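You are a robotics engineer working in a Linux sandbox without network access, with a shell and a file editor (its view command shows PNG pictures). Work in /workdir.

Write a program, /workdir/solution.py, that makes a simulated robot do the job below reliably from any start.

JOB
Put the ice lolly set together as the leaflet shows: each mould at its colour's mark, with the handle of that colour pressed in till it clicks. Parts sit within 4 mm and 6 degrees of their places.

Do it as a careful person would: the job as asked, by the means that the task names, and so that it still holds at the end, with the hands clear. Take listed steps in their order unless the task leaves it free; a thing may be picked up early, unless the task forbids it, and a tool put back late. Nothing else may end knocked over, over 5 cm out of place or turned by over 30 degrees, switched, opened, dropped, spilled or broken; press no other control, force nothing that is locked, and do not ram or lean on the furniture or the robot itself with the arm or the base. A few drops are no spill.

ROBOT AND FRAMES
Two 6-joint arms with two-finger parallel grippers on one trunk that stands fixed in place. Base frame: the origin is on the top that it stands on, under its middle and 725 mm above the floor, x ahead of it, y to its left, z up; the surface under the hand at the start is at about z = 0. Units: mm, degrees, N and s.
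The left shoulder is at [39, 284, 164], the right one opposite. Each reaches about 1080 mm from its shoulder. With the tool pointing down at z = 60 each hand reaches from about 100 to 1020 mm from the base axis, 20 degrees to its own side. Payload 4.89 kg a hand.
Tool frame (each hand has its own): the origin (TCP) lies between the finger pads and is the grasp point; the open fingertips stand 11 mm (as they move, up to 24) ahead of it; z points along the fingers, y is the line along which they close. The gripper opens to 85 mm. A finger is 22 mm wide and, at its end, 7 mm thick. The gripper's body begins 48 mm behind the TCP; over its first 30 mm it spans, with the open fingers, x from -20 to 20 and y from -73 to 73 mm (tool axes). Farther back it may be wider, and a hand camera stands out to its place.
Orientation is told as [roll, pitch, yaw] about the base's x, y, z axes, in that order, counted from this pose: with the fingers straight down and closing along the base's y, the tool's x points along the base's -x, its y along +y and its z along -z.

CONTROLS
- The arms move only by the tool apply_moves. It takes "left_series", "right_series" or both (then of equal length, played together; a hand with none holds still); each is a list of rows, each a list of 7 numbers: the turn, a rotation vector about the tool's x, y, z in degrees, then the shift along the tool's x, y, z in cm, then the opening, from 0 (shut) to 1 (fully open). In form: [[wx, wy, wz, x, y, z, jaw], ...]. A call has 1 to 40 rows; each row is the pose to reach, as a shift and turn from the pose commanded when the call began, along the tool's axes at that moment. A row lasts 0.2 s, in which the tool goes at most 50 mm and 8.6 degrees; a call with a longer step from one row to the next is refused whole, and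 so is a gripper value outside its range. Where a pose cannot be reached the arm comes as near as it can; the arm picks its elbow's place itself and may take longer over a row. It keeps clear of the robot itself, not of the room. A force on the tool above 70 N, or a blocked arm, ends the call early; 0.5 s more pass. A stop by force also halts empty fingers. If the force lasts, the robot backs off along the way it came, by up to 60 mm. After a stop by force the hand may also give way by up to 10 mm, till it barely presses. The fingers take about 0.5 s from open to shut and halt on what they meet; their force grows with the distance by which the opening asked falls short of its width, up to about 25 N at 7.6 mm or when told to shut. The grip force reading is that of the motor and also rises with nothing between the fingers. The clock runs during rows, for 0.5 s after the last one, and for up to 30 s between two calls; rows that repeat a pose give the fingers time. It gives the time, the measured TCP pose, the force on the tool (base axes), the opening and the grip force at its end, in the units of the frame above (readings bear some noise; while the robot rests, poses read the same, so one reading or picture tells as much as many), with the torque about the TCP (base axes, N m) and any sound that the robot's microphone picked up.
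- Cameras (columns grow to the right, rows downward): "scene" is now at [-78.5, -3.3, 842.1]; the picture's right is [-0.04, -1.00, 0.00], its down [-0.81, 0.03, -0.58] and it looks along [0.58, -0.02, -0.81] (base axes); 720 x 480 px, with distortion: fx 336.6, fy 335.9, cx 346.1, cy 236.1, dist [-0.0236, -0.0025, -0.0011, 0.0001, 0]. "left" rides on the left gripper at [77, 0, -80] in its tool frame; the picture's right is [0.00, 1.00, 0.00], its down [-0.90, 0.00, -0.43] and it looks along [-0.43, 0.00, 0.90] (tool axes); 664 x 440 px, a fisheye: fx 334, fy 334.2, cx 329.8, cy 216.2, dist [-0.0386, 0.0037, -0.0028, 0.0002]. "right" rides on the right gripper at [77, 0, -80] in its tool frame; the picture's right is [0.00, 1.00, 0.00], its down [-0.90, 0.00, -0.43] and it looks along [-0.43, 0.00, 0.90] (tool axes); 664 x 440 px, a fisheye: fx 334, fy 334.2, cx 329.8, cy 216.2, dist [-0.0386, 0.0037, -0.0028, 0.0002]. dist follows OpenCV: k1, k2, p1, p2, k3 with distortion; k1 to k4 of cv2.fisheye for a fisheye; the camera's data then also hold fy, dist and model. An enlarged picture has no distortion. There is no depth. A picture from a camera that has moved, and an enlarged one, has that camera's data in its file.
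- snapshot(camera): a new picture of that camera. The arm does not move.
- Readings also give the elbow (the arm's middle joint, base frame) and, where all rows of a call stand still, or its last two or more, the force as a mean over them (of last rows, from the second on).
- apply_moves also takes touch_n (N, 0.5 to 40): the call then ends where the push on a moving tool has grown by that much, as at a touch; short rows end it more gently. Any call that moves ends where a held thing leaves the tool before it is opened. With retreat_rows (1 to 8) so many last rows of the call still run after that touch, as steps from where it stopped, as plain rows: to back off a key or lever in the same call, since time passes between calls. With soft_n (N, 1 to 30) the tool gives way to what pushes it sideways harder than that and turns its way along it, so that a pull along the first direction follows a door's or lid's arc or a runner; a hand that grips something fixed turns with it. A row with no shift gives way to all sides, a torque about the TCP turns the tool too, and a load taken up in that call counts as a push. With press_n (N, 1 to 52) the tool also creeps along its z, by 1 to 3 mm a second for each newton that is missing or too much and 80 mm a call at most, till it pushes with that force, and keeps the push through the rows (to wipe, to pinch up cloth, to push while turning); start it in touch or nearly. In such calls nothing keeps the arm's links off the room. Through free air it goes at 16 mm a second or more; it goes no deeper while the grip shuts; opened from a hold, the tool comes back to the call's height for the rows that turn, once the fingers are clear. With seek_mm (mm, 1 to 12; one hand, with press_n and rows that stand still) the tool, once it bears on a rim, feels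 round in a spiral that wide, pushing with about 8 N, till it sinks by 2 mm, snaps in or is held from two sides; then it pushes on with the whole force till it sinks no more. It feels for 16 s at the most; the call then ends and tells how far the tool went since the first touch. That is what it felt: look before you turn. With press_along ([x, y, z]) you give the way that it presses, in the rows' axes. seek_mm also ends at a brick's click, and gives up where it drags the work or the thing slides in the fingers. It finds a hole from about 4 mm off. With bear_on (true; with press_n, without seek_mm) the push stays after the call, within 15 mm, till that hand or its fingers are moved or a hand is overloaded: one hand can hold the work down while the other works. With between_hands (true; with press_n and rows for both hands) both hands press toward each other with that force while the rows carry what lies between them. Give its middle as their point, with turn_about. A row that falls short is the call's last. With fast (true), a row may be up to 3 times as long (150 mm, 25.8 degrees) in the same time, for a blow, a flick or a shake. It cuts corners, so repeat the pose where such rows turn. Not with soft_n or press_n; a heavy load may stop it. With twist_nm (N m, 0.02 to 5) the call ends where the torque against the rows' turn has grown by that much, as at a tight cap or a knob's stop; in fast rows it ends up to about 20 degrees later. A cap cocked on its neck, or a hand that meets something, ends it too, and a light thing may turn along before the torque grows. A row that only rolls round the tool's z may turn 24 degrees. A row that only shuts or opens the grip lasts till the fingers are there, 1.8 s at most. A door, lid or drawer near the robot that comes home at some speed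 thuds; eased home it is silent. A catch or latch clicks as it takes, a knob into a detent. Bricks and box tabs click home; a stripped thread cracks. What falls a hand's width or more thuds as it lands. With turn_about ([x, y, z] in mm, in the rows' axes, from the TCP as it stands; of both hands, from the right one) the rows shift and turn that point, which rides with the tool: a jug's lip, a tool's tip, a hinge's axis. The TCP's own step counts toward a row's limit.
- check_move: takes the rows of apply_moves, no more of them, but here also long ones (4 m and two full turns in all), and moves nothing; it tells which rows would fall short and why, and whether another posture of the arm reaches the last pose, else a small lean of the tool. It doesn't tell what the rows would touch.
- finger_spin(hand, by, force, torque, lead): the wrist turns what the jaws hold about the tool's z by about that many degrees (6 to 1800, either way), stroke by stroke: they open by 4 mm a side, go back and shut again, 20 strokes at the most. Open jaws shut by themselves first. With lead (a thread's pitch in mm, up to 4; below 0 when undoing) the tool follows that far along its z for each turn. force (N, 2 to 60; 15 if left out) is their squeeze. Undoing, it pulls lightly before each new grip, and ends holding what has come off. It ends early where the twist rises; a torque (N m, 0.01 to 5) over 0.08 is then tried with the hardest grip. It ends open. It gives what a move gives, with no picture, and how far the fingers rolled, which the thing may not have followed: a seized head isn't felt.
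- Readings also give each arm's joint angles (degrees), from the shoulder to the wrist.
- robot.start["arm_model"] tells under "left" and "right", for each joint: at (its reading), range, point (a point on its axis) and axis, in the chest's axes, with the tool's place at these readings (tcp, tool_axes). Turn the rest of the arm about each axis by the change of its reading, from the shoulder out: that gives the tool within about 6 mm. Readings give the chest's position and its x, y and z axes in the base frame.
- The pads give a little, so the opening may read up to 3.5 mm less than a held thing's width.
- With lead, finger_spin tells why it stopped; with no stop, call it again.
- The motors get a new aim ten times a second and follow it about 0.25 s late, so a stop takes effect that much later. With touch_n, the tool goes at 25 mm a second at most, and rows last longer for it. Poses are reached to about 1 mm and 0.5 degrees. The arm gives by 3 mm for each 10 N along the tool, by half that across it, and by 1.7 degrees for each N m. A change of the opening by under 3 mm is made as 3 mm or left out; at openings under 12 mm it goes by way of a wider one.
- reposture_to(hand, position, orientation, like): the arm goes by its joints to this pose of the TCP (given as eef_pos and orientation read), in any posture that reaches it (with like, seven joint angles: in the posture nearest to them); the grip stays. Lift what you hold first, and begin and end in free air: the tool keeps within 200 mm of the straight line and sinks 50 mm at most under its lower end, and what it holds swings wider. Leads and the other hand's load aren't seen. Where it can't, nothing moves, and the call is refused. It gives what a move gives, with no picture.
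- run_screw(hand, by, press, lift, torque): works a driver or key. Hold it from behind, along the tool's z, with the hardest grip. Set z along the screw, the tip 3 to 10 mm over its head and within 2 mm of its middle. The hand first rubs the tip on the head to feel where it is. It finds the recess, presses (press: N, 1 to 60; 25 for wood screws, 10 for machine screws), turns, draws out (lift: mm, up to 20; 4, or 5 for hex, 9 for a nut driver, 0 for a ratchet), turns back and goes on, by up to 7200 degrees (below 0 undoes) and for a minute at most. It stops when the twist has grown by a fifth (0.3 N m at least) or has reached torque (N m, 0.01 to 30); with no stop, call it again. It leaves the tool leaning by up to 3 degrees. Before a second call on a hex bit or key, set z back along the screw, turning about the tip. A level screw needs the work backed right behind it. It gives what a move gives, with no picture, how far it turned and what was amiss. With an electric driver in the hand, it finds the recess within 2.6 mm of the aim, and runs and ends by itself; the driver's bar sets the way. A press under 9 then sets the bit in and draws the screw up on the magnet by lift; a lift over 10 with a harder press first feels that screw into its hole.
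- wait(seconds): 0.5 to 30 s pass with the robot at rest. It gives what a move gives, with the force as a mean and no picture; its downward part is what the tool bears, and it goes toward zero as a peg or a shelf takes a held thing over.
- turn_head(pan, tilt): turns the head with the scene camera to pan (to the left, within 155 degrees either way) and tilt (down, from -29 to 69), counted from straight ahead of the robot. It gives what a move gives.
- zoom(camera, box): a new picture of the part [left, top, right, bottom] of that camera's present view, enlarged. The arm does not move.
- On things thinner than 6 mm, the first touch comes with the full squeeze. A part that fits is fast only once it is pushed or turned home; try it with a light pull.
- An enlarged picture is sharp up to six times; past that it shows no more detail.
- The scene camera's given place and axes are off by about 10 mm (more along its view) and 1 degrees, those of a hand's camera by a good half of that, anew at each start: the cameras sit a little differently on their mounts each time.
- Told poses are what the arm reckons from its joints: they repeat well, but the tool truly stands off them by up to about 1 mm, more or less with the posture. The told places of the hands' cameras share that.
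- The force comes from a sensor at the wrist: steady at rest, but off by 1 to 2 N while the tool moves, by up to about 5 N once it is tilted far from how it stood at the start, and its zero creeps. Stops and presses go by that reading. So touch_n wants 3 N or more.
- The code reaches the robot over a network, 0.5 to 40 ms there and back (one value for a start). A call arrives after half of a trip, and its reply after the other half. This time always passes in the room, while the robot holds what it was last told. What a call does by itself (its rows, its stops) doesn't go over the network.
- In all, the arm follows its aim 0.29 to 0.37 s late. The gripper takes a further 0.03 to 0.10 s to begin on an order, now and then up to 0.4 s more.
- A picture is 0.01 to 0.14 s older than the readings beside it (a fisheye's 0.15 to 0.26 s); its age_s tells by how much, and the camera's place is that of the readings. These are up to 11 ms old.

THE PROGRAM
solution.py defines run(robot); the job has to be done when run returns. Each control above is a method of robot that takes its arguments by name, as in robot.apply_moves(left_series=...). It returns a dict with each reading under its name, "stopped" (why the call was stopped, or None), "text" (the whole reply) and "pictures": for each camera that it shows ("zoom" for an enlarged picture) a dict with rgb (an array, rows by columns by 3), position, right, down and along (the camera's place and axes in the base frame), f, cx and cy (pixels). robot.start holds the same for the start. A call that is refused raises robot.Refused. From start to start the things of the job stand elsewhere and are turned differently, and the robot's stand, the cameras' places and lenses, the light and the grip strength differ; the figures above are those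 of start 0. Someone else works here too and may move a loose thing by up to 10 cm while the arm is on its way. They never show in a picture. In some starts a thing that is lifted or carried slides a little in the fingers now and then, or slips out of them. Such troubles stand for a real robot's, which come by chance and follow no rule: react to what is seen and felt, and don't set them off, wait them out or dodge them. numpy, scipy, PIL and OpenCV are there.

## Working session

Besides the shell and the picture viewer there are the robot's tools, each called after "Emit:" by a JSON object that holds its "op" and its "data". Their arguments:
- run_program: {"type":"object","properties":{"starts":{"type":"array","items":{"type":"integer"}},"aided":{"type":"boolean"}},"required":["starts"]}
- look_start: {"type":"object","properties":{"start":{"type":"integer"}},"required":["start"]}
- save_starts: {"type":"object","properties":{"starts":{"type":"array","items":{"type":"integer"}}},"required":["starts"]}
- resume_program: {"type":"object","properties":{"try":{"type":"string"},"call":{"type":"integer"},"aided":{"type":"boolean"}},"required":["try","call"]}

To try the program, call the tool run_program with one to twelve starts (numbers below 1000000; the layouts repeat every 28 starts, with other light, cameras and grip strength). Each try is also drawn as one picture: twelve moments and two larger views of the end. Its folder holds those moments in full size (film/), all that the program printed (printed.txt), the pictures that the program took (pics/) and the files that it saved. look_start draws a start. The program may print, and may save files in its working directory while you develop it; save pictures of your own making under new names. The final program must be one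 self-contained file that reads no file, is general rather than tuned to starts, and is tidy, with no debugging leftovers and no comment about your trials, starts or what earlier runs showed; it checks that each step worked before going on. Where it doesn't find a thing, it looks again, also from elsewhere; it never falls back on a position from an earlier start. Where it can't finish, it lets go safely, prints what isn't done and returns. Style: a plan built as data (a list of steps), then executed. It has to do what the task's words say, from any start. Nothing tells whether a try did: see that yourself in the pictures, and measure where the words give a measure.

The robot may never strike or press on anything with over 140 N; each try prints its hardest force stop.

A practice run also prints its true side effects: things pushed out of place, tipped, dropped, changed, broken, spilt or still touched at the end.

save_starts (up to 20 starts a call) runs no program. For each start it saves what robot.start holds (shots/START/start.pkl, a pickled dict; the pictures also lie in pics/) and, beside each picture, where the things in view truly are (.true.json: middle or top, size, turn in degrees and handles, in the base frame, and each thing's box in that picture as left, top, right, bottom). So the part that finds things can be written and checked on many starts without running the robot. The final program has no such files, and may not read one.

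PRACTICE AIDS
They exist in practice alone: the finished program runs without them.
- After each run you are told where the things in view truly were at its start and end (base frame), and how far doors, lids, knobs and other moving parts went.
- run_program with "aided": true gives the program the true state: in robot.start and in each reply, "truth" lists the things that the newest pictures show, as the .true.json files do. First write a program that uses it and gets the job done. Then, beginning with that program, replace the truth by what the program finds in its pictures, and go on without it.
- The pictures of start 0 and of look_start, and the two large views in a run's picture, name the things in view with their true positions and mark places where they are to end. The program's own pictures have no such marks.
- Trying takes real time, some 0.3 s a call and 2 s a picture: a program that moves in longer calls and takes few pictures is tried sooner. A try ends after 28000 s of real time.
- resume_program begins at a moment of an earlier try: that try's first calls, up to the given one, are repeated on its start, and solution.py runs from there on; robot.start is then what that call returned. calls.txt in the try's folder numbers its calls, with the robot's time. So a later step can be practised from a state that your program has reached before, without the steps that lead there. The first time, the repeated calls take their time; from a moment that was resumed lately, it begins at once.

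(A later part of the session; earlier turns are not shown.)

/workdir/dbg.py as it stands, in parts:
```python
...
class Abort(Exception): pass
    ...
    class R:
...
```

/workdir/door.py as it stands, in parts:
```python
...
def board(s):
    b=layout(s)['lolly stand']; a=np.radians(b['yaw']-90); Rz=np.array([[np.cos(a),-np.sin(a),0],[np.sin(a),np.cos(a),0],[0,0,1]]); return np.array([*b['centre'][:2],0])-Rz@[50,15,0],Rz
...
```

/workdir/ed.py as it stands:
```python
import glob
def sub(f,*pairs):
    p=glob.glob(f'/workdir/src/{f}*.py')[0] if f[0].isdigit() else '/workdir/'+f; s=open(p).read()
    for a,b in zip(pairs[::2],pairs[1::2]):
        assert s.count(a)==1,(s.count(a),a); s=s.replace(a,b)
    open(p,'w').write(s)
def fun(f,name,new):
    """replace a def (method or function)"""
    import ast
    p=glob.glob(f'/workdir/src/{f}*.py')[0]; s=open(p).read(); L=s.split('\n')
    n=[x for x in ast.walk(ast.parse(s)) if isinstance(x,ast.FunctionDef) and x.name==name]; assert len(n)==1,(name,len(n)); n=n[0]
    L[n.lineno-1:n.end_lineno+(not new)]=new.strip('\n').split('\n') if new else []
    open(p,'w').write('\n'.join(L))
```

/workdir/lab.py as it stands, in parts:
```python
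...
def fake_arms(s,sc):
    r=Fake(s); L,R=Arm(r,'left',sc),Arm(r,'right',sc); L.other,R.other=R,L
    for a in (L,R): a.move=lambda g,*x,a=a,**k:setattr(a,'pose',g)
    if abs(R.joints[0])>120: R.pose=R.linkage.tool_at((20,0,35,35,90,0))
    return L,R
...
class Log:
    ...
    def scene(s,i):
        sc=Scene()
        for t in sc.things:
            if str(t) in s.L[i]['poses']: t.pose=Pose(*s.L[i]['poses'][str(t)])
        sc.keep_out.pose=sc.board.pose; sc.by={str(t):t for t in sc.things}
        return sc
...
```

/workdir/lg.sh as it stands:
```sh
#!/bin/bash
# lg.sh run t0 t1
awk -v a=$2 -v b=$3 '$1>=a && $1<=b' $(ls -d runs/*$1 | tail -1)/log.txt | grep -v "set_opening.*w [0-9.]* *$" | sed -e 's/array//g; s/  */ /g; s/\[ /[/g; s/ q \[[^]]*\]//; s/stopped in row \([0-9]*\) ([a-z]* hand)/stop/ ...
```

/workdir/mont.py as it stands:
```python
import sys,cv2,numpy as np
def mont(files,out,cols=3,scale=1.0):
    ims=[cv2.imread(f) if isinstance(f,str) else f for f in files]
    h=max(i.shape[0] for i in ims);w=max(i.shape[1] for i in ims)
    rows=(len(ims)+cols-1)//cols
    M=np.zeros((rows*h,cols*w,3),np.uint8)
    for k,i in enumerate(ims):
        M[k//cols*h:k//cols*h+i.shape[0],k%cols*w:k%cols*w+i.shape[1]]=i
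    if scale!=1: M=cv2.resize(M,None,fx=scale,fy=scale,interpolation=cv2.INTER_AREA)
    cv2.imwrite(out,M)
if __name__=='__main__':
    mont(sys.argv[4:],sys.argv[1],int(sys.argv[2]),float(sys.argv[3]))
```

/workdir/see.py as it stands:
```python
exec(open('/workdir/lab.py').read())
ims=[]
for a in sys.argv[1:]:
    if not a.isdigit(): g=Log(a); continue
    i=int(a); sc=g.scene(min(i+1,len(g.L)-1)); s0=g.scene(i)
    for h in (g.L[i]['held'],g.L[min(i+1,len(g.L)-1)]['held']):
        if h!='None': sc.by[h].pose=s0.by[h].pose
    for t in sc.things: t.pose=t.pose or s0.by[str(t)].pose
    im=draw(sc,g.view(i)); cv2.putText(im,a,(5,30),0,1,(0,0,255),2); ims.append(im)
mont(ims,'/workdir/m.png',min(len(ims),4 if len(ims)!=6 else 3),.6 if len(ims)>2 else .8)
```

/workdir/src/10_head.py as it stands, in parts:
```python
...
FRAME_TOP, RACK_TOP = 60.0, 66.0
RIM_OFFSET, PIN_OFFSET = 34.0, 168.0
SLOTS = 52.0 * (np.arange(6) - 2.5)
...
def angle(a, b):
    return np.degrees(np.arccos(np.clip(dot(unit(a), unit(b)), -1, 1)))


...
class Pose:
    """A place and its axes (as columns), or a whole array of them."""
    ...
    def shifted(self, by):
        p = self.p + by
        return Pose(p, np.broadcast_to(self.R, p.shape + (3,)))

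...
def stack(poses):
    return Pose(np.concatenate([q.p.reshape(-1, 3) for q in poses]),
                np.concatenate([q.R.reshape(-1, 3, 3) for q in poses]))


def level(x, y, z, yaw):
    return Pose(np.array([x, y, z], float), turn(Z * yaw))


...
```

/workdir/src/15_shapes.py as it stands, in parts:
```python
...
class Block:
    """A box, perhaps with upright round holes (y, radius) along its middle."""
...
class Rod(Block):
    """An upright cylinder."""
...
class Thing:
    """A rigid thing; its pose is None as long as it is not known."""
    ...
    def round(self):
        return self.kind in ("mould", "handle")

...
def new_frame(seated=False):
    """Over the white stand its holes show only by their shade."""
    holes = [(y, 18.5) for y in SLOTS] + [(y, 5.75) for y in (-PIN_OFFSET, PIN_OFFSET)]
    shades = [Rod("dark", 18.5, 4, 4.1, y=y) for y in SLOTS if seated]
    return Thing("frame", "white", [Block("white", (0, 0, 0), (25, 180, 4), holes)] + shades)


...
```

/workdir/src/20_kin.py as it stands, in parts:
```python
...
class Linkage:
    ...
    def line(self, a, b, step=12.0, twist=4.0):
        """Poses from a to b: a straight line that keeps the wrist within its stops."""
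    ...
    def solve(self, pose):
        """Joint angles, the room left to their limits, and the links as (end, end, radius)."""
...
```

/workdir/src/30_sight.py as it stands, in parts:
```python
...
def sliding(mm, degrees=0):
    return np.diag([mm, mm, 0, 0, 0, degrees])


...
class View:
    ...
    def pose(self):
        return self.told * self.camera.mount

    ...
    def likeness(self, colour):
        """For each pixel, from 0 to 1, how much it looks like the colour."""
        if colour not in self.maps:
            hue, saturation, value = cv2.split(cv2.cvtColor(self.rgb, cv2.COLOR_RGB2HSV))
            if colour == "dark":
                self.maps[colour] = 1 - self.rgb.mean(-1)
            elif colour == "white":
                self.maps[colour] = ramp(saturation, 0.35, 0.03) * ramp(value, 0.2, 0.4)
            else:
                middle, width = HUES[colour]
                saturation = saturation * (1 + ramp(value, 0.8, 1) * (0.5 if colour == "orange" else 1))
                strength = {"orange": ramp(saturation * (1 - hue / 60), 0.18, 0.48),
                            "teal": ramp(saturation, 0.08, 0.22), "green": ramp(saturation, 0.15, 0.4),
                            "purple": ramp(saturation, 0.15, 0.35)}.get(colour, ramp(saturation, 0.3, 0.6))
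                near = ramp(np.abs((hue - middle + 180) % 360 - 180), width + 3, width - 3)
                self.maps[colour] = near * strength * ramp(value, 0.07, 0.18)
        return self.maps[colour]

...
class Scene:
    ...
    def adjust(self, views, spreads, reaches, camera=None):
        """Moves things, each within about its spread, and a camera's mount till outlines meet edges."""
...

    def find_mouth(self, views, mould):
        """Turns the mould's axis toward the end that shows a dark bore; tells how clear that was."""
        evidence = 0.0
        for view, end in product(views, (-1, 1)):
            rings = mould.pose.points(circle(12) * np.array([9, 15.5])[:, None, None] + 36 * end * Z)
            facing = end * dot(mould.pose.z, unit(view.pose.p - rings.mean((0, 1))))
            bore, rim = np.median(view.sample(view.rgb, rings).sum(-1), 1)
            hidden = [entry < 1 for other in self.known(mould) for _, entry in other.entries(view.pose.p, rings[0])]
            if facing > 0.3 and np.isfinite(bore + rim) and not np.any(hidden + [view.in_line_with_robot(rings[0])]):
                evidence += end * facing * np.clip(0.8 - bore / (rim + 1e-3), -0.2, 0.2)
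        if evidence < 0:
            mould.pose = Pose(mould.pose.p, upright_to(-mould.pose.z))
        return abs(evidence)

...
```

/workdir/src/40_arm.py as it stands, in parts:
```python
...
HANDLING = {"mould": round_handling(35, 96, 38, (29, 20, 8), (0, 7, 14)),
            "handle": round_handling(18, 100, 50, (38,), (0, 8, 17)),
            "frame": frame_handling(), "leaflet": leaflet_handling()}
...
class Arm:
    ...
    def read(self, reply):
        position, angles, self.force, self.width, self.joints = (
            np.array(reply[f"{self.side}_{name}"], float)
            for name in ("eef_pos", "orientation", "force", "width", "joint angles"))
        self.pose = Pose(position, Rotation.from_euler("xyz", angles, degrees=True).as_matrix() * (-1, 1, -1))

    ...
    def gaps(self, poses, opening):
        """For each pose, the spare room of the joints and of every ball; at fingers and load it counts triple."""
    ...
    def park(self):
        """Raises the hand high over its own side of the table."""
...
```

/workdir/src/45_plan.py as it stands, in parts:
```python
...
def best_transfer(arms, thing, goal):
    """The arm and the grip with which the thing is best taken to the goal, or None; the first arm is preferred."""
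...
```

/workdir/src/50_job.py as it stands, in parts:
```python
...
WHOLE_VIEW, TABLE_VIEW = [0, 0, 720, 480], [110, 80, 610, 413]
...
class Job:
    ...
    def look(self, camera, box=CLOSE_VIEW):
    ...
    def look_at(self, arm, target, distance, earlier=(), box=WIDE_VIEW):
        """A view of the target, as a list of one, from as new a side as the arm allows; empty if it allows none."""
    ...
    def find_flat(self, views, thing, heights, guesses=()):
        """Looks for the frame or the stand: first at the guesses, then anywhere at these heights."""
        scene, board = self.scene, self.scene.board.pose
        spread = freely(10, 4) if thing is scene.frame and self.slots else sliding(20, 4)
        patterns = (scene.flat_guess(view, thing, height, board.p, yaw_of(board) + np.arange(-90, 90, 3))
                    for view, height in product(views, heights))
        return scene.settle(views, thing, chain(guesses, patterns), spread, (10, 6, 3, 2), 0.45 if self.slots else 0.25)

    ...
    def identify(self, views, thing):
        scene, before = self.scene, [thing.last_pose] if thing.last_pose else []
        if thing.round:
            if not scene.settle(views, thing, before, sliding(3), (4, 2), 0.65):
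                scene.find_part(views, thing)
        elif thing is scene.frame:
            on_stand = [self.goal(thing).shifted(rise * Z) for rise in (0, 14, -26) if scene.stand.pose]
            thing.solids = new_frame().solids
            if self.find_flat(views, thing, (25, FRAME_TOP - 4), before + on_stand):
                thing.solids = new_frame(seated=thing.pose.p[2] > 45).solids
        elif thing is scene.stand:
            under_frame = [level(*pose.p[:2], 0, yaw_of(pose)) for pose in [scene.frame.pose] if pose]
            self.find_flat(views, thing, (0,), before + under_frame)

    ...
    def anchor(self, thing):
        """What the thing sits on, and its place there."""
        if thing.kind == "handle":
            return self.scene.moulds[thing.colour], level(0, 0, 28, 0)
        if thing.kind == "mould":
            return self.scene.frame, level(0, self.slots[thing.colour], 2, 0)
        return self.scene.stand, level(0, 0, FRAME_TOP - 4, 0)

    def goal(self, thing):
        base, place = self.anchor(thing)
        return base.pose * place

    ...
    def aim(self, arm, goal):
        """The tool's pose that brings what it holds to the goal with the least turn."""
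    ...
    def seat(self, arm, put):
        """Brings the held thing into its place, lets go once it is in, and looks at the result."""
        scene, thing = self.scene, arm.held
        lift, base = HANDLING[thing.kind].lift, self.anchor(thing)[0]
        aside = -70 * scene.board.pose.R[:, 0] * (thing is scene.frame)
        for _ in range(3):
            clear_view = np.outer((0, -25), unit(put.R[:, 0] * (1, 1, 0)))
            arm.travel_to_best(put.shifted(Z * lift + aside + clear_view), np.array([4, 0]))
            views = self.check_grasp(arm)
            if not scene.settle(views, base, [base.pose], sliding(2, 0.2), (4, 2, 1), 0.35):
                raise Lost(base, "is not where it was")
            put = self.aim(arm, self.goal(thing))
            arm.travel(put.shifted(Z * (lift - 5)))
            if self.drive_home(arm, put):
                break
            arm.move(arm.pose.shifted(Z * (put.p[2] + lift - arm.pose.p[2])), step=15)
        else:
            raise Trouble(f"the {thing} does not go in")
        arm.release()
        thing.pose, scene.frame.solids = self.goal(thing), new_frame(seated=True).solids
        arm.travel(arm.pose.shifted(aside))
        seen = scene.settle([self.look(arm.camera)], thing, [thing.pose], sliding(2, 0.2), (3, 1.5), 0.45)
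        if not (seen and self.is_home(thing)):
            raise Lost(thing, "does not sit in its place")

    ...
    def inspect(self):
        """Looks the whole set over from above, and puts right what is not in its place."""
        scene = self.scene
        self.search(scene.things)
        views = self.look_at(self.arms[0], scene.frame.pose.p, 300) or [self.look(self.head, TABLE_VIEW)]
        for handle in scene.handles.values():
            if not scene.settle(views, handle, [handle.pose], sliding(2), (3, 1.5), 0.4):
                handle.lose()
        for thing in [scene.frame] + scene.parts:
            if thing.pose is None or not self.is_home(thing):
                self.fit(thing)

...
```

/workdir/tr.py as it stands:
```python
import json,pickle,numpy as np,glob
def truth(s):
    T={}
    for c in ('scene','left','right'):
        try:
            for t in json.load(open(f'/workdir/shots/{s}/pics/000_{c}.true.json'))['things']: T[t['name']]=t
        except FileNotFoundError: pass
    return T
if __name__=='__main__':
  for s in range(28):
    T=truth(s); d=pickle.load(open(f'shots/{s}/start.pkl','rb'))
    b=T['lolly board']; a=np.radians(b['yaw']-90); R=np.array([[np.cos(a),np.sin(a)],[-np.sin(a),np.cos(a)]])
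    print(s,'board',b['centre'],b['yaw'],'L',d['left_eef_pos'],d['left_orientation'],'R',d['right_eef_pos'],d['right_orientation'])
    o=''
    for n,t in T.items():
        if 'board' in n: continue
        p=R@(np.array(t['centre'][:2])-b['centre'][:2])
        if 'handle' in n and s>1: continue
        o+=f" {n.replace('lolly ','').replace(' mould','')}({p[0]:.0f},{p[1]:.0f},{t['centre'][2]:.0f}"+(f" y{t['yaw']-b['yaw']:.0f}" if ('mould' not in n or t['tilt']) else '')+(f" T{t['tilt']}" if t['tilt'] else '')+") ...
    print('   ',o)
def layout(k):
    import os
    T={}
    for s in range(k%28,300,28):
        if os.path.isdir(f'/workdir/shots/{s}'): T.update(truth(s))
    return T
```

```bash
cd /workdir && python - <<'E'
from ed import *
sub('lab.py',"sc.keep_out.pose=sc.board.pose; sc.by","sc.frame.solids=new_frame(bool(sc.frame.pose) and 45<sc.frame.pose.p[2]<75).solids\n        sc.keep_out.pose=sc.board.pose; sc.by")
E
python see.py 018_start1 11 018_start14 10 36 018_start9 30; ./lg.sh 018_start15 345 358; ./lg.sh 018_start15 161 186; grep -E "find_flat|# seat.*frame" runs/018_start14/log.txt | tail -n +4 | cut -c1-110
```

```text
 345 l travel [391. -280.2 125. ] d [0.5 0.5 0.1] tilt 0 F [0. 0.2 0.6] w 55.2 
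 347 l lower [391. -280.2 77. ] d [0.6 -0.1 0.3] tilt 0 F [-0.1 0.7 0.3] w 55.2 {'touch_n': 6} 
 351 l pick_up [391.5 -280.3 173.6] d [-0.3 -0.1 -0.2] tilt 0 F [0.1 0.6 -0.2] w 35.2 
 354 !! lose __init__ blue mould: err [144.1 250. 103. ] tilt 0.2/0
 354 l travel [563.9 21.8 183. ] d [-29.6 -52. -2.4] tilt 0 F [0. 0.6 0.5] w 0.0 ['TROUBLE the blue mould slipped out of the fingers']
 354 !! TROUBLE the blue mould slipped out of the fingers
 357 l travel [537.2 -35.3 262.3] d [0.1 0.2 -0.1] tilt 0 F [0.1 0.6 0.2] w 12.0 
 358 # identify [42, 41] False blue mould: None true ([493.0, -98.0, 48.0], 0)
 161 # find_leaflet [17] True 0.91 leaflet: err [-11. 116.3] tilt 0.3/0 yaw -1.50
 161 == choose red mould right 15>75 cost 41 [550. -164.3 58. ]
 164 r travel [575.8 -34.4 174.4] d [1.3 1.7 0.6] tilt 0 F [0.2 -0.1 -0.6] w 85.2 
 167 r travel [537.6 -112.4 174.4] d [0.2 -0.4 0.8] tilt 0 F [0.4 0.6 -0.7] w 85.2 
 170 r travel [524.9 -74.4 174.4] d [-0.1 -0.2 -0.3] tilt 0 F [0.1 0. -1.2] w 85.2 
 172 # cal right [-8. 5.6 -0.8] [0.36, 0.33, 0.54] board: err [-0.1 0.1] tilt 0.0/0 yaw 0.14 0.76 stand: err [0.4 0.6] tilt 0.0/0 yaw -0.04 0.83 frame: err [0.7 -0.3 -0. ] tilt 0.0/0 yaw -0.32 0.64 orange mould: err [0.3 -0.4 0. ]
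 174 r travel [503.3 69.7 111.8] d [0.1 0.2 -0.5] tilt 0 F [0.7 0. -0.9] w 85.2 
 178 r travel [561.4 96.3 124.6] d [-0. -0.4 0.4] tilt 20 F [1. -0.2 -0.8] w 85.2 
 181 # cal right [-9.3 4.7 -0.8] [0.11, 0.54, 0.44] stand: err [0.8 0.3] tilt 0.0/0 yaw 0.10 0.87 frame: err [0.8 0.5 -0. ] tilt 0.0/0 yaw -0.11 0.68 orange mould: err [-0.1 -2.1 0. ] tilt 0.0/0 0.85 yellow mould: err [1.1 -0.1 0.
 185 !! TROUBLE the right arm has no free way
 116 # seat [10] False 0.19 frame: err [-0.1 -0.1 -0. ] tilt 0.0/0 yaw 0.01
 123 # find_flat [13, 12] True 0.91 frame: err [-0.5 -0.1  1.2] tilt 0.4/0 yaw -0.05
 270 # seat [32] True 0.87 frame: err [0.1 0.9 1.2] tilt 0.4/0 yaw 0.04
 319 # seat [36] False 0.16 frame: err [1.1 0.9 1.2] tilt 0.4/0 yaw 0.04
 333 # find_flat [39, 38] True 0.98 frame: err [-0.3  0.1  1.7] tilt 1.9/0 yaw 0.04
 349 # seat [42] False 0.10 frame: err [-0.3  0.1  1.7] tilt 1.9/0 yaw 0.04
 363 # find_flat [45, 44] True 0.99 frame: err [-0.2  0.   1.7] tilt 2.4/0 yaw 0.02
 379 # seat [48] False 0.22 frame: err [-0.2  0.   1.7] tilt 2.4/0 yaw 0.02
```

View /workdir/m.png

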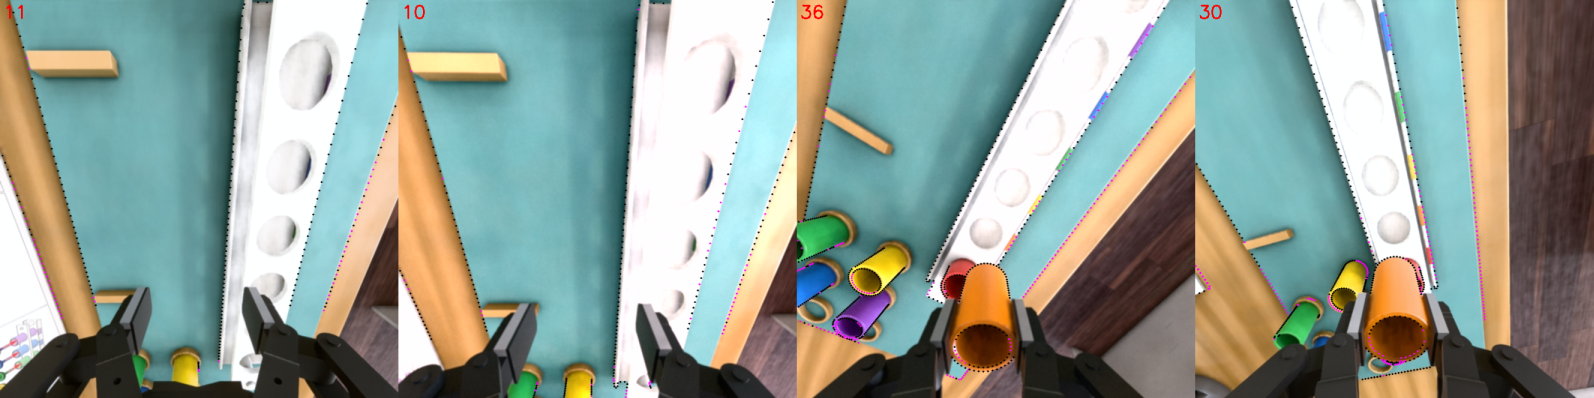

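```bash
cd /workdir && python - <<'E'
from ed import *
sub('lab.py',"sc.frame.solids=new_frame(bool(sc.frame.pose) and 45<sc.frame.pose.p[2]<75).solids\n        ","")
fun('15','new_frame','''
def new_frame():
    holes = [(y, 18.5) for y in SLOTS] + [(y, 5.75) for y in (-PIN_OFFSET, PIN_OFFSET)]
    return Thing("frame", "white", [Block("white", (0, 0, 0), (25, 180, 4), holes)])
''')
sub('30','self.maps[colour] = 1 - self.rgb.mean(-1)','self.maps[colour] = 2 * (1 - self.rgb.mean(-1))','"""For each pixel, from 0 to 1, how','"""For each pixel, how','''    def find_mouth(''','''    def trace_holes(self, views):
        """Refines the seated frame by the faint shade in its holes, as far as that shows."""
        shades = [Rod("dark", 18.5, 4, 4.1, y=y) for y in SLOTS]
        shaded, self.frame.pose = replace(self.frame, solids=self.frame.solids + shades), None
        self.adjust(views, {shaded: sliding(0.5, 0.05)}, (2, 1.5, 1))
        self.frame.pose = shaded.pose

    def find_mouth(''')
sub('50','''            thing.solids = new_frame().solids
            if self.find_flat(views, thing, (25, FRAME_TOP - 4), before + on_stand):
                thing.solids = new_frame(seated=thing.pose.p[2] > 45).solids
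''','''            self.find_flat(views, thing, (25, FRAME_TOP - 4), before + on_stand)
''','''        lift, base = HANDLING[thing.kind].lift, self.anchor(thing)[0]
''','''        lift, base = HANDLING[thing.kind].lift, scene.moulds[thing.colour] if thing.kind == "handle" else scene.stand
''','''            put = self.aim(arm, self.goal(thing))
''','''            if thing.kind == "mould":
                scene.frame.pose = self.goal(scene.frame)
                scene.trace_holes(views)
            put = self.aim(arm, self.goal(thing))
''','thing.pose, scene.frame.solids = self.goal(thing), new_frame(seated=True).solids','thing.pose = self.goal(thing)',
'''        views = self.look_at(self.arms[0], scene.frame.pose.p, 300) or [self.look(self.head, TABLE_VIEW)]
''','''        views = self.look_at(self.arms[0], scene.frame.pose.p, 300)
        self.arms[0].park()
        views.append(self.look(self.head, TABLE_VIEW))
''')
E
cat > t12.py <<'E'
exec(open('/workdir/lab.py').read())
def f(x): return f'{x.arm.side[0].upper()}{angle(x.pick.z,-Z):.0f}>{angle(x.put.z,-Z):.0f}/{x.cost:.0f}' if x else 'XXX'
g=Log('018_start15'); k=len(g.L)-1; sc=g.scene(k); L,R=fake_arms(1,sc)
for a in (L,R): a.pose=Pose(*g.L[k]['tool'][a.side][:2])
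R.rest=R.pose; L.park(); print('R',R.rest.p,R.linkage.solve(R.rest)[0],sc.leaflet.pose.p)
t=sc.by['red mould']; goal=sc.stand.pose*level(0,-130,58,0); print(t.pose.p,t.pose.z)
x=best_transfer([R],t,goal); print(f(x)); go=x.pick.shifted(Z*77); print(R.linkage.solve(go)[0],go.z, R.gaps(stack([go]),R.width).min())
ln=R.linkage.line(R.pose,go); G=R.gaps(ln,R.width); print(G.min(1).round()[::2],G.argmin(1)[::2]); print(R.linkage.solve(ln)[0][::8])
E
python t12.py; ./lg.sh 018_start14 150 240 120 | grep -vE "^ *[0-9]* # (cal|follow|comes|mouth|check)"
```

```text
R [ 391.1 -223.   639. ] [10.3 -0.2 42.1 42.1 89.9 24.7] [171.  -11.7   0.8]
[ 507.7 -463.2   17.4] [ 0.1 -1.  -0. ]
R60>30/16
[-46.1  24.1 105.4  76.2  56.8 -22.2] [-0.1  0.9 -0.5] 14.999999999999996
[15. 15. 13.  9.  5.  1. -1. -2. -2.  0.  1. -0.  0.  2.  3.  4.  5.  7.  9. 10. 12. 14. 15. 15. 15. 15.] [16 16 50 50 50 50 51 51 51 51 35 35 35 71 71 71 71 71 71 71 71 71 16 16 16 16]
[[  8.8  -2.   46.2  44.4  89.   23.8]
 [ -4.1 -11.8  70.   56.8  80.7  16.6]
 [-16.7 -15.9  86.2  63.5  72.5   9.3]
 [-27.3 -14.6  98.   67.3  65.8   2.1]
 [-35.3  -7.9 105.6  70.4  61.2  -5.1]
 [-41.    3.6 108.9  73.6  58.4 -12.3]
 [-45.   18.2 107.2  75.9  57.  -19.5]]
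 157 l travel [425. -457.7 104.2] d [0.1 0.3 0.2] tilt 40 F [-1. 0.1 -0.2] w 62.4 
 158 l travel [376.9 -43.5 224.5] d [-1.8 0.4 -1. ] tilt 35 F [-0.6 0.5 0.6] w 62.4 
 160 l travel [85.9 96.9 336.8] d [-0.5 -0.7 0.1] tilt 32 F [-0.3 0.5 0.5] w 62.4 
 161 l travel [85.9 96.9 306.8] d [-0.5 -0.5 -0.7] tilt 31 F [-0.8 0.3 1. ] w 62.4 
 163 l lower [110.5 88.3 264.1] d [0.5 -0. 0.7] tilt 31 F [-0.7 0.8 0.9] w 35.2 {'touch_n': 4} 
 170 l lower [110.3 178.3 264.1] d [-0.5 -0.4 1.2] tilt 31 F [-0.3 -2.7 6.6] w 2.9 {'touch_n': 12} 
 173 l release [85. 186.6 308. ] d [0.5 0.5 -1.9] tilt 31 F [-0.4 0.2 0.4] w 14.8 
 180 l travel [440.1 351. 638.4] d [1.5 0.3 -1.4] tilt 0 F [-0.3 0.4 -0.6] w 14.8 
 181 # find_leaflet [21] True 0.92 leaflet: err [-4.5 89.1] tilt 0.5/0 yaw -0.37
 182 == choose red mould right 60>30 cost 18 [549.4 -164.1 58.2]
 185 r travel [571.9 -21.4 174.4] d [-0.9 0.3 -0.2] tilt 0 F [-0.9 0. 0.7] w 85.2 
 188 r travel [527.9 -121.4 174.4] d [0.2 -0.1 0.5] tilt 0 F [-0.1 0.8 0.1] w 85.2 
 193 r travel [549.9 -45.2 173.8] d [-0.1 -0.3 0.3] tilt 20 F [-0.6 0.4 0.8] w 85.2 
 198 r travel [549.6 21.9 113.8] d [-0.3 -0.6 0.1] tilt 0 F [-0.7 0.1 0.4] w 85.2 
 202 r travel [576.3 80. 126.6] d [0.5 0.8 -0.8] tilt 20 F [-0.5 -0.8 -0.2] w 85.2 
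 210 r travel [576.8 80.8 195.8] d [-0.2 -0.6 0.1] tilt 20 F [0.1 -0.3 -0.1] w 85.2 
 213 r travel [443.8 -482.3 195.8] d [0.8 -0.6 -1.2] tilt 60 F [-1.1 -0.2 -0.9] w 85.2 
 214 r travel [443.8 -482.3 101.2] d [1.3 0.1 0.1] tilt 60 F [-0.8 0. -0.3] w 85.2 
 219 r travel [448.7 -469.8 133.5] d [-0.1 -0.2 -0.1] tilt 20 F [-0.2 -0.7 0.4] w 85.2 
 227 r travel [502.1 -414.7 118.2] d [0.2 -0.2 -0.1] tilt 40 F [-1. 0.1 0.6] w 85.2 
 235 r travel [502.3 -414.9 148.1] d [-0.6 -0.1 0.5] tilt 40 F [-0.9 0.5 0. ] w 85.2 
 236 r travel [401.1 -347.8 131.1] d [0.5 0. 0.3] tilt 22 F [-0.1 -0.3 1.1] w 85.2 
 237 r travel [462.3 -288.5 116.1] d [-0.5 0.3 -0.4] tilt 20 F [-0.8 0.1 1. ] w 85.2 
 238 r travel [462.3 -288.5 86.1] d [-0.5 0.2 -0.7] tilt 20 F [-0.7 0.3 1.2] w 85.2 
 239 !! MOVED lolly leaflet [164.0, -3.0, 133.0] [169.0, -2.0, 133.0] 0
```

```bash
cd /workdir && wc -l src/*.py && cat src/10_head.py src/15_shapes.py src/20_kin.py
```

```text
  126 src/10_head.py
  198 src/15_shapes.py
   96 src/20_kin.py
  321 src/30_sight.py
  248 src/40_arm.py
   81 src/45_plan.py
  456 src/50_job.py
 1526 total
"""Puts the ice lolly set together: frame on the stand, moulds at their marks, handles clicked in."""
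import re
from contextlib import contextmanager, suppress
from dataclasses import dataclass, replace
from functools import cached_property, partial
from itertools import chain, islice, product

import cv2
import numpy as np
from scipy.linalg import block_diag
from scipy.optimize import linear_sum_assignment
from scipy.spatial.transform import Rotation

X, Y, Z = np.eye(3)
COLOURS = ("red", "orange", "yellow", "green", "blue", "purple")

# Sizes of the set in mm; heights count from the table.
BOARD_TOP = 12.0
STAND_FLOOR, STAND_RIM, POST_TOP, PIN_TOP = 22.0, 30.0, 52.0, 66.0
FRAME_TOP, RACK_TOP = 60.0, 66.0
RIM_OFFSET, PIN_OFFSET = 34.0, 168.0
SLOTS = 52.0 * (np.arange(6) - 2.5)
SHEET_HEIGHT, SHEET_FOOT, SHEET_LEAN = 303.0, 96.5, 30.0


class Trouble(Exception):
    """A step did not come out as it should; it may be tried again."""


class NoRoom(Trouble):
    """An arm has no free way to where it should go; it has not moved."""


class Lost(Trouble):
    """A thing is not where it was taken to be, and has to be looked for."""

    def __init__(self, thing, how):
        super().__init__(f"the {thing} {how}")
        thing.lose()


def unit(v):
    return v / np.maximum(np.linalg.norm(v, axis=-1, keepdims=True), 1e-9)


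def dot(a, b):
    return np.sum(a * b, axis=-1)


def turn(rotvec_degrees):
    return Rotation.from_rotvec(rotvec_degrees, degrees=True).as_matrix()


def heading(degrees):
    a = np.radians(degrees)
    return np.stack([np.cos(a), np.sin(a), 0 * a], -1)


def angle(a, b):
    return np.degrees(np.arccos(np.clip(dot(unit(a), unit(b)), -1, 1)))


def upright_to(axis):
    """The shortest turn that takes Z to the axis."""
    pivot = np.cross(Z, axis)
    return turn((unit(pivot) if np.linalg.norm(pivot) > 1e-6 else X) * angle(Z, axis))


@dataclass
class Pose:
    """A place and its axes (as columns), or a whole array of them."""
    p: np.ndarray
    R: np.ndarray

    def __mul__(self, other):
        return Pose(self.p + (self.R @ other.p[..., None])[..., 0], self.R @ other.R)

    def __getitem__(self, index):
        return Pose(self.p[index], self.R[index])

    def __len__(self):
        return len(self.p)

    @property
    def z(self):
        return self.R[..., 2]

    def inverse(self):
        back = np.swapaxes(self.R, -1, -2)
        return Pose(-(back @ self.p[..., None])[..., 0], back)

    def points(self, local):
        return np.asarray(local, float) @ np.swapaxes(self.R, -1, -2) + self.p[..., None, :]

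    def local(self, points):
        return (points - self.p) @ self.R

    def at(self, *local):
        return self.p + self.R @ np.array(local, float)

    def shifted(self, by):
        p = self.p + by
        return Pose(p, np.broadcast_to(self.R, p.shape + (3,)))

    def nudged(self, step):
        return Pose(self.p + step[:3], turn(step[3:6]) @ self.R)


def stack(poses):
    return Pose(np.concatenate([q.p.reshape(-1, 3) for q in poses]),
                np.concatenate([q.R.reshape(-1, 3, 3) for q in poses]))


def level(x, y, z, yaw):
    return Pose(np.array([x, y, z], float), turn(Z * yaw))


def yaw_of(pose):
    return np.degrees(np.arctan2(pose.R[1, 0], pose.R[0, 0]))


def tool_pose(p, along, closing):
    """The tool at p with its fingers along one direction, closing along another."""
    p, z, y = np.broadcast_arrays(p, unit(along), closing)
    y = unit(y - dot(y, z)[..., None] * z)
    return Pose(np.array(p, float), np.stack([np.cross(y, z), y, z], -1))


# ---------------------------------------------------------------- the things' shapes

class Block:
    """A box, perhaps with upright round holes (y, radius) along its middle."""

    def __init__(self, colour, centre, half, holes=(), R=np.eye(3)):
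        self.colour, self.holes = colour, holes
        self.pose, self.half = Pose(np.array(centre, float), R), np.array(half, float)
        self.creases = [np.concatenate(part) for part in zip(*(np.broadcast_arrays(*c) for c in self.sample()))]

    def sample(self):
        """Points along the creases, each with the normals of the two faces that meet there."""
        for i, a, b in product(range(3), (-1, 1), (-1, 1)):
            along, first, second = np.roll(np.eye(3), -i, 0)
            count = int(np.ceil(self.half[i] / 3))
            steps = ((np.arange(count) + 0.5) * 2 / count - 1)[:, None]
            yield (steps * along + a * first + b * second) * self.half, a * first, b * second
        for (y, radius), end in product(self.holes, (-1, 1)):
            yield circle(radius) * radius + y * Y + end * self.half[2] * Z, -circle(radius), end * Z

    def excess(self, q):
        return np.abs(q) - self.half

    def distance(self, points):
        excess = self.excess(self.pose.local(points))
        return np.linalg.norm(np.maximum(excess, 0), axis=-1) + np.minimum(excess.max(-1), 0)

    def span(self, eye, rays):
        ends = (np.array([-self.half, self.half])[:, None] - eye) / rays
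        return ends.min(0).max(-1), ends.max(0).min(-1)

    def entry(self, eye, targets):
        """At which fraction of the way to each target the line of sight enters; infinite if it passes."""
        eye = self.pose.local(eye)
        rays = self.pose.local(targets) - eye + 1e-9
        near, far = self.span(eye, rays)
        hit = (near < far) & (near > 0)
        for y, radius in self.holes:
            hit &= np.any([np.hypot(*(eye + t[:, None] * rays - y * Y).T[:2]) > radius for t in (near, far)], 0)
        return np.where(hit, near, np.inf)

    def contour(self, eye):
        """Points of the outline as seen from the eye, with the way that leads out of it."""
        points, first, second = self.creases
        sight = points - eye
        out = unit(np.cross(np.cross(first, second), sight))
        grazed = dot(first, sight) * dot(second, sight) < 0
        return points[grazed], (out * np.sign(dot(out, first + second))[:, None])[grazed]


class Rod(Block):
    """An upright cylinder."""

    def __init__(self, colour, radius, foot, top, x=0.0, y=0.0):
        super().__init__(colour, (x, y, (foot + top) / 2), (radius, radius, (top - foot) / 2))

    def sample(self):
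        for end in (-1, 1):
            yield (circle(self.half[0]) + end * Z) * self.half, circle(self.half[0]), end * Z

    def excess(self, q):
        return np.stack([np.hypot(q[..., 0], q[..., 1]), np.abs(q[..., 2])], -1) - self.half[1:]

    def span(self, eye, rays):
        near, far = super().span(eye, rays)
        a, b, c = dot(rays[:, :2], rays[:, :2]), rays[:, :2] @ eye[:2], eye[:2] @ eye[:2] - self.half[0] ** 2
        root = np.sqrt(np.maximum(b * b - a * c, 0))
        return np.maximum(near, (-b - root) / a), np.minimum(far, (-b + root) / a)

    def contour(self, eye):
        points, out = super().contour(eye)
        radius, half, away = self.half[0], self.half[2], np.hypot(*eye[:2])
        if away < 1.3 * radius or half < 4:
            return points, out
        sides = heading(np.degrees(np.arctan2(eye[1], eye[0]) + np.arccos(radius / away) * np.array([-1, 1])))
        heights = np.linspace(-half, half, int(half * away / np.linalg.norm(eye)) + 2)[1:-1]
        flanks = (radius * sides[:, None] + heights[:, None] * Z).reshape(-1, 3)
        return np.vstack([points, flanks]), np.vstack([out, np.repeat(sides, len(heights), 0)])


def circle(radius):
    return heading(np.linspace(0, 360, int(2.5 * radius), endpoint=False))


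@dataclass(eq=False)
class Thing:
    """A rigid thing; its pose is None as long as it is not known."""
    kind: str
    colour: str
    solids: list
    pose: Pose = None
    last_pose: Pose = None
    margin: float = 0.0
    clicked: bool = False

    def __str__(self):
        return f"{self.colour} {self.kind}" if self.round else self.kind

    @property
    def round(self):
        return self.kind in ("mould", "handle")

    @cached_property
    def skin(self):
        return np.vstack([solid.pose.points(solid.creases[0]) for solid in self.solids])

    def lose(self):
        self.last_pose, self.pose = self.pose or self.last_pose, None

    def foot(self, pose):
        return pose.points(self.skin)[:, 2].min()

    def distance(self, points, limit):
        """The distance to each point, as far as it is under that point's limit."""
        local, result = self.pose.local(points), limit + self.margin
        near = np.flatnonzero(np.maximum(self.skin.min(0) - local, local - self.skin.max(0)).max(-1) < result)
        result[near] = np.min([result[near]] + [solid.distance(local[near]) for solid in self.solids], 0)
        return result - self.margin

    def entries(self, eye, targets):
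        eye, targets = self.pose.local(eye), self.pose.local(targets)
        return [(solid.colour, solid.entry(eye, targets)) for solid in self.solids]

    def plan_view(self, local):
        """Where the thing shows its own colour from straight above."""
        entries = np.array([solid.entry(1e4 * Z, local.reshape(-1, 3)) for solid in self.solids])
        own = np.array([solid.colour == self.colour for solid in self.solids])
        return (np.isfinite(entries.min(0)) & own[entries.argmin(0)]).reshape(local.shape[:-1])

    def outline(self, pose, eye):
        """Points, outward ways and colours of the borders that the thing shows to the eye."""
        eye = pose.local(eye)
        contours = [(solid, *solid.contour(solid.pose.local(eye))) for solid in self.solids]
        points = np.vstack([solid.pose.points(points) for solid, points, _ in contours])
        out = np.vstack([out @ solid.pose.R.T for solid, _, out in contours])
        colours = np.concatenate([[solid.colour] * len(out) for solid, _, out in contours])
        shown = colours != "other"
        for solid in self.solids:
            entry = solid.entry(eye, points + 0.3 * out)
            shown &= (entry > 0.99) & ((colours != solid.colour) | np.isinf(entry))
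        return pose.points(points[shown]), out[shown] @ pose.R.T, colours[shown]


def new_board():
    """x points away from the robot; the handles' racks are toward +y."""
    solids = [Block("teal", (0, 0, BOARD_TOP / 2), (150, 340, BOARD_TOP / 2))]
    solids += [Block("other", (30, y, 39), (100, 13, 27)) for y in (235, 300)]
    solids += [Block("other", (-110, y, 19), (30, 6, 7)) for y in (-44, 164)]
    solids += [Rod("other", 23, BOARD_TOP, 24, x, y) for x in (-35, -110) for y in (-160, -230, -300)]
    return Thing("board", "teal", solids)


def new_keep_out():
    """The room behind the table's right end, where a door stands open, in the board's axes."""
    return Thing("keep-out", "other", [Block("other", (-750, -780, 450), (95, 400, 450))])


def new_stand():
    solids = [Block("white", (0, 0, STAND_FLOOR - 3.5), (36, 179, 3.5))]
    for side in (-1, 1):
        solids += [Block("white", (side * RIM_OFFSET, 0, STAND_RIM - 4), (2, 179.5, 4)),
                   Rod("white", 9, STAND_FLOOR, POST_TOP, y=side * PIN_OFFSET),
                   Rod("white", 5, POST_TOP, PIN_TOP, y=side * PIN_OFFSET)]
    return Thing("stand", "white", solids)


def new_frame():
    holes = [(y, 18.5) for y in SLOTS] + [(y, 5.75) for y in (-PIN_OFFSET, PIN_OFFSET)]
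    return Thing("frame", "white", [Block("white", (0, 0, 0), (25, 180, 4), holes)])


def new_mould(colour):
    """A tube with a chamfered foot and a dark mouth."""
    return Thing("mould", colour, [Rod(colour, 17.4, -34, 35.5), Rod(colour, 15.5, -36, -34), Rod("dark", 14.2, 35.5, 35.6)])


def new_handle(colour):
    """From the tip up: stick, plug, disc, neck and knob."""
    parts = (4.5, -42, 2), (13.6, 2, 8), (19.3, 8, 12), (7.5, 12, 42), (9, 35.5, 40)
    return Thing("handle", colour, [Rod(colour, *part) for part in parts])


def new_leaflet():
    """A sheet that faces +x and leans back on two ribs over a base plate."""
    up = turn(-Y * SHEET_LEAN)
    solids = [Block("white", SHEET_FOOT * X + up @ Z * SHEET_HEIGHT / 2, (1.5, 210, SHEET_HEIGHT / 2), R=up),
              Block("white", (0, 0, 2), (SHEET_FOOT, 210, 2))]
    solids += [Block("other", (-40, y, 104), (20, 3, 104), R=turn(15 * Y)) for y in (-132, 132)]
    return Thing("leaflet", "white", solids)


def new_neck():
    """The robot's own pole with its bracket and head."""
    solids = [Rod("other", 52, 0, 30), Rod("other", 30, 0, 400), Block("other", (20, 0, 175), (45, 28, 25)),
              Rod("other", 70, 400, 750, x=-50), Rod("other", 100, 750, 950, x=-100)]
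    return Thing("neck", "other", solids, level(0, 0, 0, 0))


# ---------------------------------------------------------------- the arm's shape

UPPER_ARM, FOREARM, WRIST_SIDE, WRIST_LINK, HAND_LENGTH = 425.0, 392.0, 134.0, 100.0, 242.0
JOINT_RANGE = np.array([[-100, 140], [-80, 100], [14, 156], [-55, 260], [30, 150], [-168, 168]])


def hand_balls(opening):
    """Balls (x, y, z, radius) in the tool frame that cover the gripper and its camera."""
    half, tip = opening / 2, 24 - 13 * (max(opening - 30, 0) / 75) ** 2
    balls = [(0, 0, z, 41) for z in (-95, -125, -155, -185)]
    balls += [(82, 0, -92, 25), (55, 0, -105, 14), (-45, 0, -92, 24), (-45, 0, -112, 24)]
    for s in (-1, 1):
        for x in (-6.5, 6.5):
            balls += [(x, s * (half + 3.5), tip - 4.5, 5)]
            balls += [(x * 0.7, s * (half + 7), tip - back, 7.5) for back in (13, 23, 33)]
        balls += [(0, s * (half + 19), tip - 48, 16), (0, s * (half / 2 + 35), -50, 19),
                  (0, s * (half / 3 + 45), -72, 20), (0, s * 20, -66, 24)]
    return np.array(balls, float)


class Linkage:
    """One arm in its working posture: shoulder inward, elbow up."""

    def __init__(self, base):
        self.base = np.array(base, float)
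        self.side = np.sign(self.base[1])

    def wrist_axes(self, p, z):
        reach = p - HAND_LENGTH * z - self.base
        radius = np.hypot(reach[..., 0], reach[..., 1])
        swing = np.degrees(np.arctan2(reach[..., 1], reach[..., 0])
                           + self.side * np.arcsin(WRIST_SIDE / np.maximum(radius, WRIST_SIDE)))
        link = unit(np.cross(z, heading(swing + 90)))
        return swing, radius, link, np.cross(link, z)

    def roll(self, pose):
        _, _, link, across = self.wrist_axes(pose.p, pose.z)
        return np.degrees(np.arctan2(-dot(pose.R[..., 0], across), -dot(pose.R[..., 0], link)))

    def rolled(self, p, z, roll):
        _, _, link, across = self.wrist_axes(p, z)
        a = np.radians(roll)[..., None]
        return tool_pose(p, z, np.cos(a) * across - np.sin(a) * link)

    def line(self, a, b, step=12.0, twist=4.0):
        """Poses from a to b: a straight line that keeps the wrist within its stops."""
        rolls = self.roll(a), self.roll(b)

        def blend(t):
            p, z = (u + t[:, None] * (v - u) for u, v in ((a.p, b.p), (a.z, b.z)))
            return self.rolled(p, unit(z), rolls[0] + t * (rolls[1] - rolls[0]))

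        t = np.linspace(0, 1, 41)
        R = blend(t).R
        turns = np.degrees(Rotation.from_matrix(np.swapaxes(R[:-1], 1, 2) @ R[1:]).magnitude())
        effort = np.r_[0, np.cumsum(np.maximum(turns / twist, np.linalg.norm(b.p - a.p) / 40 / step) + 1e-6)]
        return blend(np.interp(np.linspace(0, effort[-1], int(np.ceil(effort[-1])) + 1)[1:], effort, t))

    def solve(self, pose):
        """Joint angles, the room left to their limits, and the links as (end, end, radius)."""
        swing, radius, link, _ = self.wrist_axes(pose.p, pose.z)
        out, inward = heading(swing), heading(swing - 90 * self.side)
        centre = pose.p - HAND_LENGTH * pose.z
        wrist = centre - WRIST_LINK * link
        far, high = dot(wrist - self.base, out), wrist[..., 2] - self.base[2]
        bend = np.arccos(np.clip((far ** 2 + high ** 2 - UPPER_ARM ** 2 - FOREARM ** 2)
                                 / (2 * UPPER_ARM * FOREARM), -1, 1))
        lean = np.arctan2(far, high) - np.arctan2(FOREARM * np.sin(bend), UPPER_ARM + FOREARM * np.cos(bend))
        elbow = self.base + UPPER_ARM * (np.sin(lean)[..., None] * out + np.cos(lean)[..., None] * Z)
        pitch = lean + bend + np.arctan2(link[..., 2], dot(link, out))
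        joints = np.stack([-self.side * swing, *np.degrees([lean, bend, pitch]),
                           angle(pose.z, inward), self.roll(pose)], -1)
        slack = np.minimum(joints - JOINT_RANGE[:, 0], JOINT_RANGE[:, 1] - joints).min(-1)
        shoulder = self.base + 140 * inward
        edge = 30 * (inward + np.cos(lean)[..., None] * out - np.sin(lean)[..., None] * Z)
        links = [(shoulder, elbow + 140 * inward, 57), (shoulder + edge, elbow + 140 * inward + edge, 32),
                 (shoulder - 80 * inward, shoulder + 8 * inward, 68),
                 (elbow + 148 * inward, elbow + 15 * inward, 66), (elbow + 7 * inward, wrist - 127 * inward, 44),
                 (wrist - 135 * inward, wrist, 48), (wrist - 20 * link, centre, 46),
                 (centre - 20 * pose.z, centre + 40 * pose.z, 45)]
        return joints, np.minimum(slack, (radius - WRIST_SIDE - 25) / 2), links

    def tool_at(self, joints):
        """The tool's pose at these joint angles, with the last but one at a right angle."""
        swing, lean, bend, pitch, _, roll = joints
        out, inward = heading(-self.side * swing), heading(-self.side * (swing + 90))

        def leaning(degrees):
            return np.sin(np.radians(degrees)) * out + np.cos(np.radians(degrees)) * Z

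        link, z = leaning(90 + lean + bend - pitch), leaning(180 + lean + bend - pitch)
        p = (self.base + UPPER_ARM * leaning(lean) + FOREARM * leaning(lean + bend)
             + WRIST_SIDE * inward + WRIST_LINK * link + HAND_LENGTH * z)
        return tool_pose(p, z, turn(-z * roll) @ np.cross(link, z))
```

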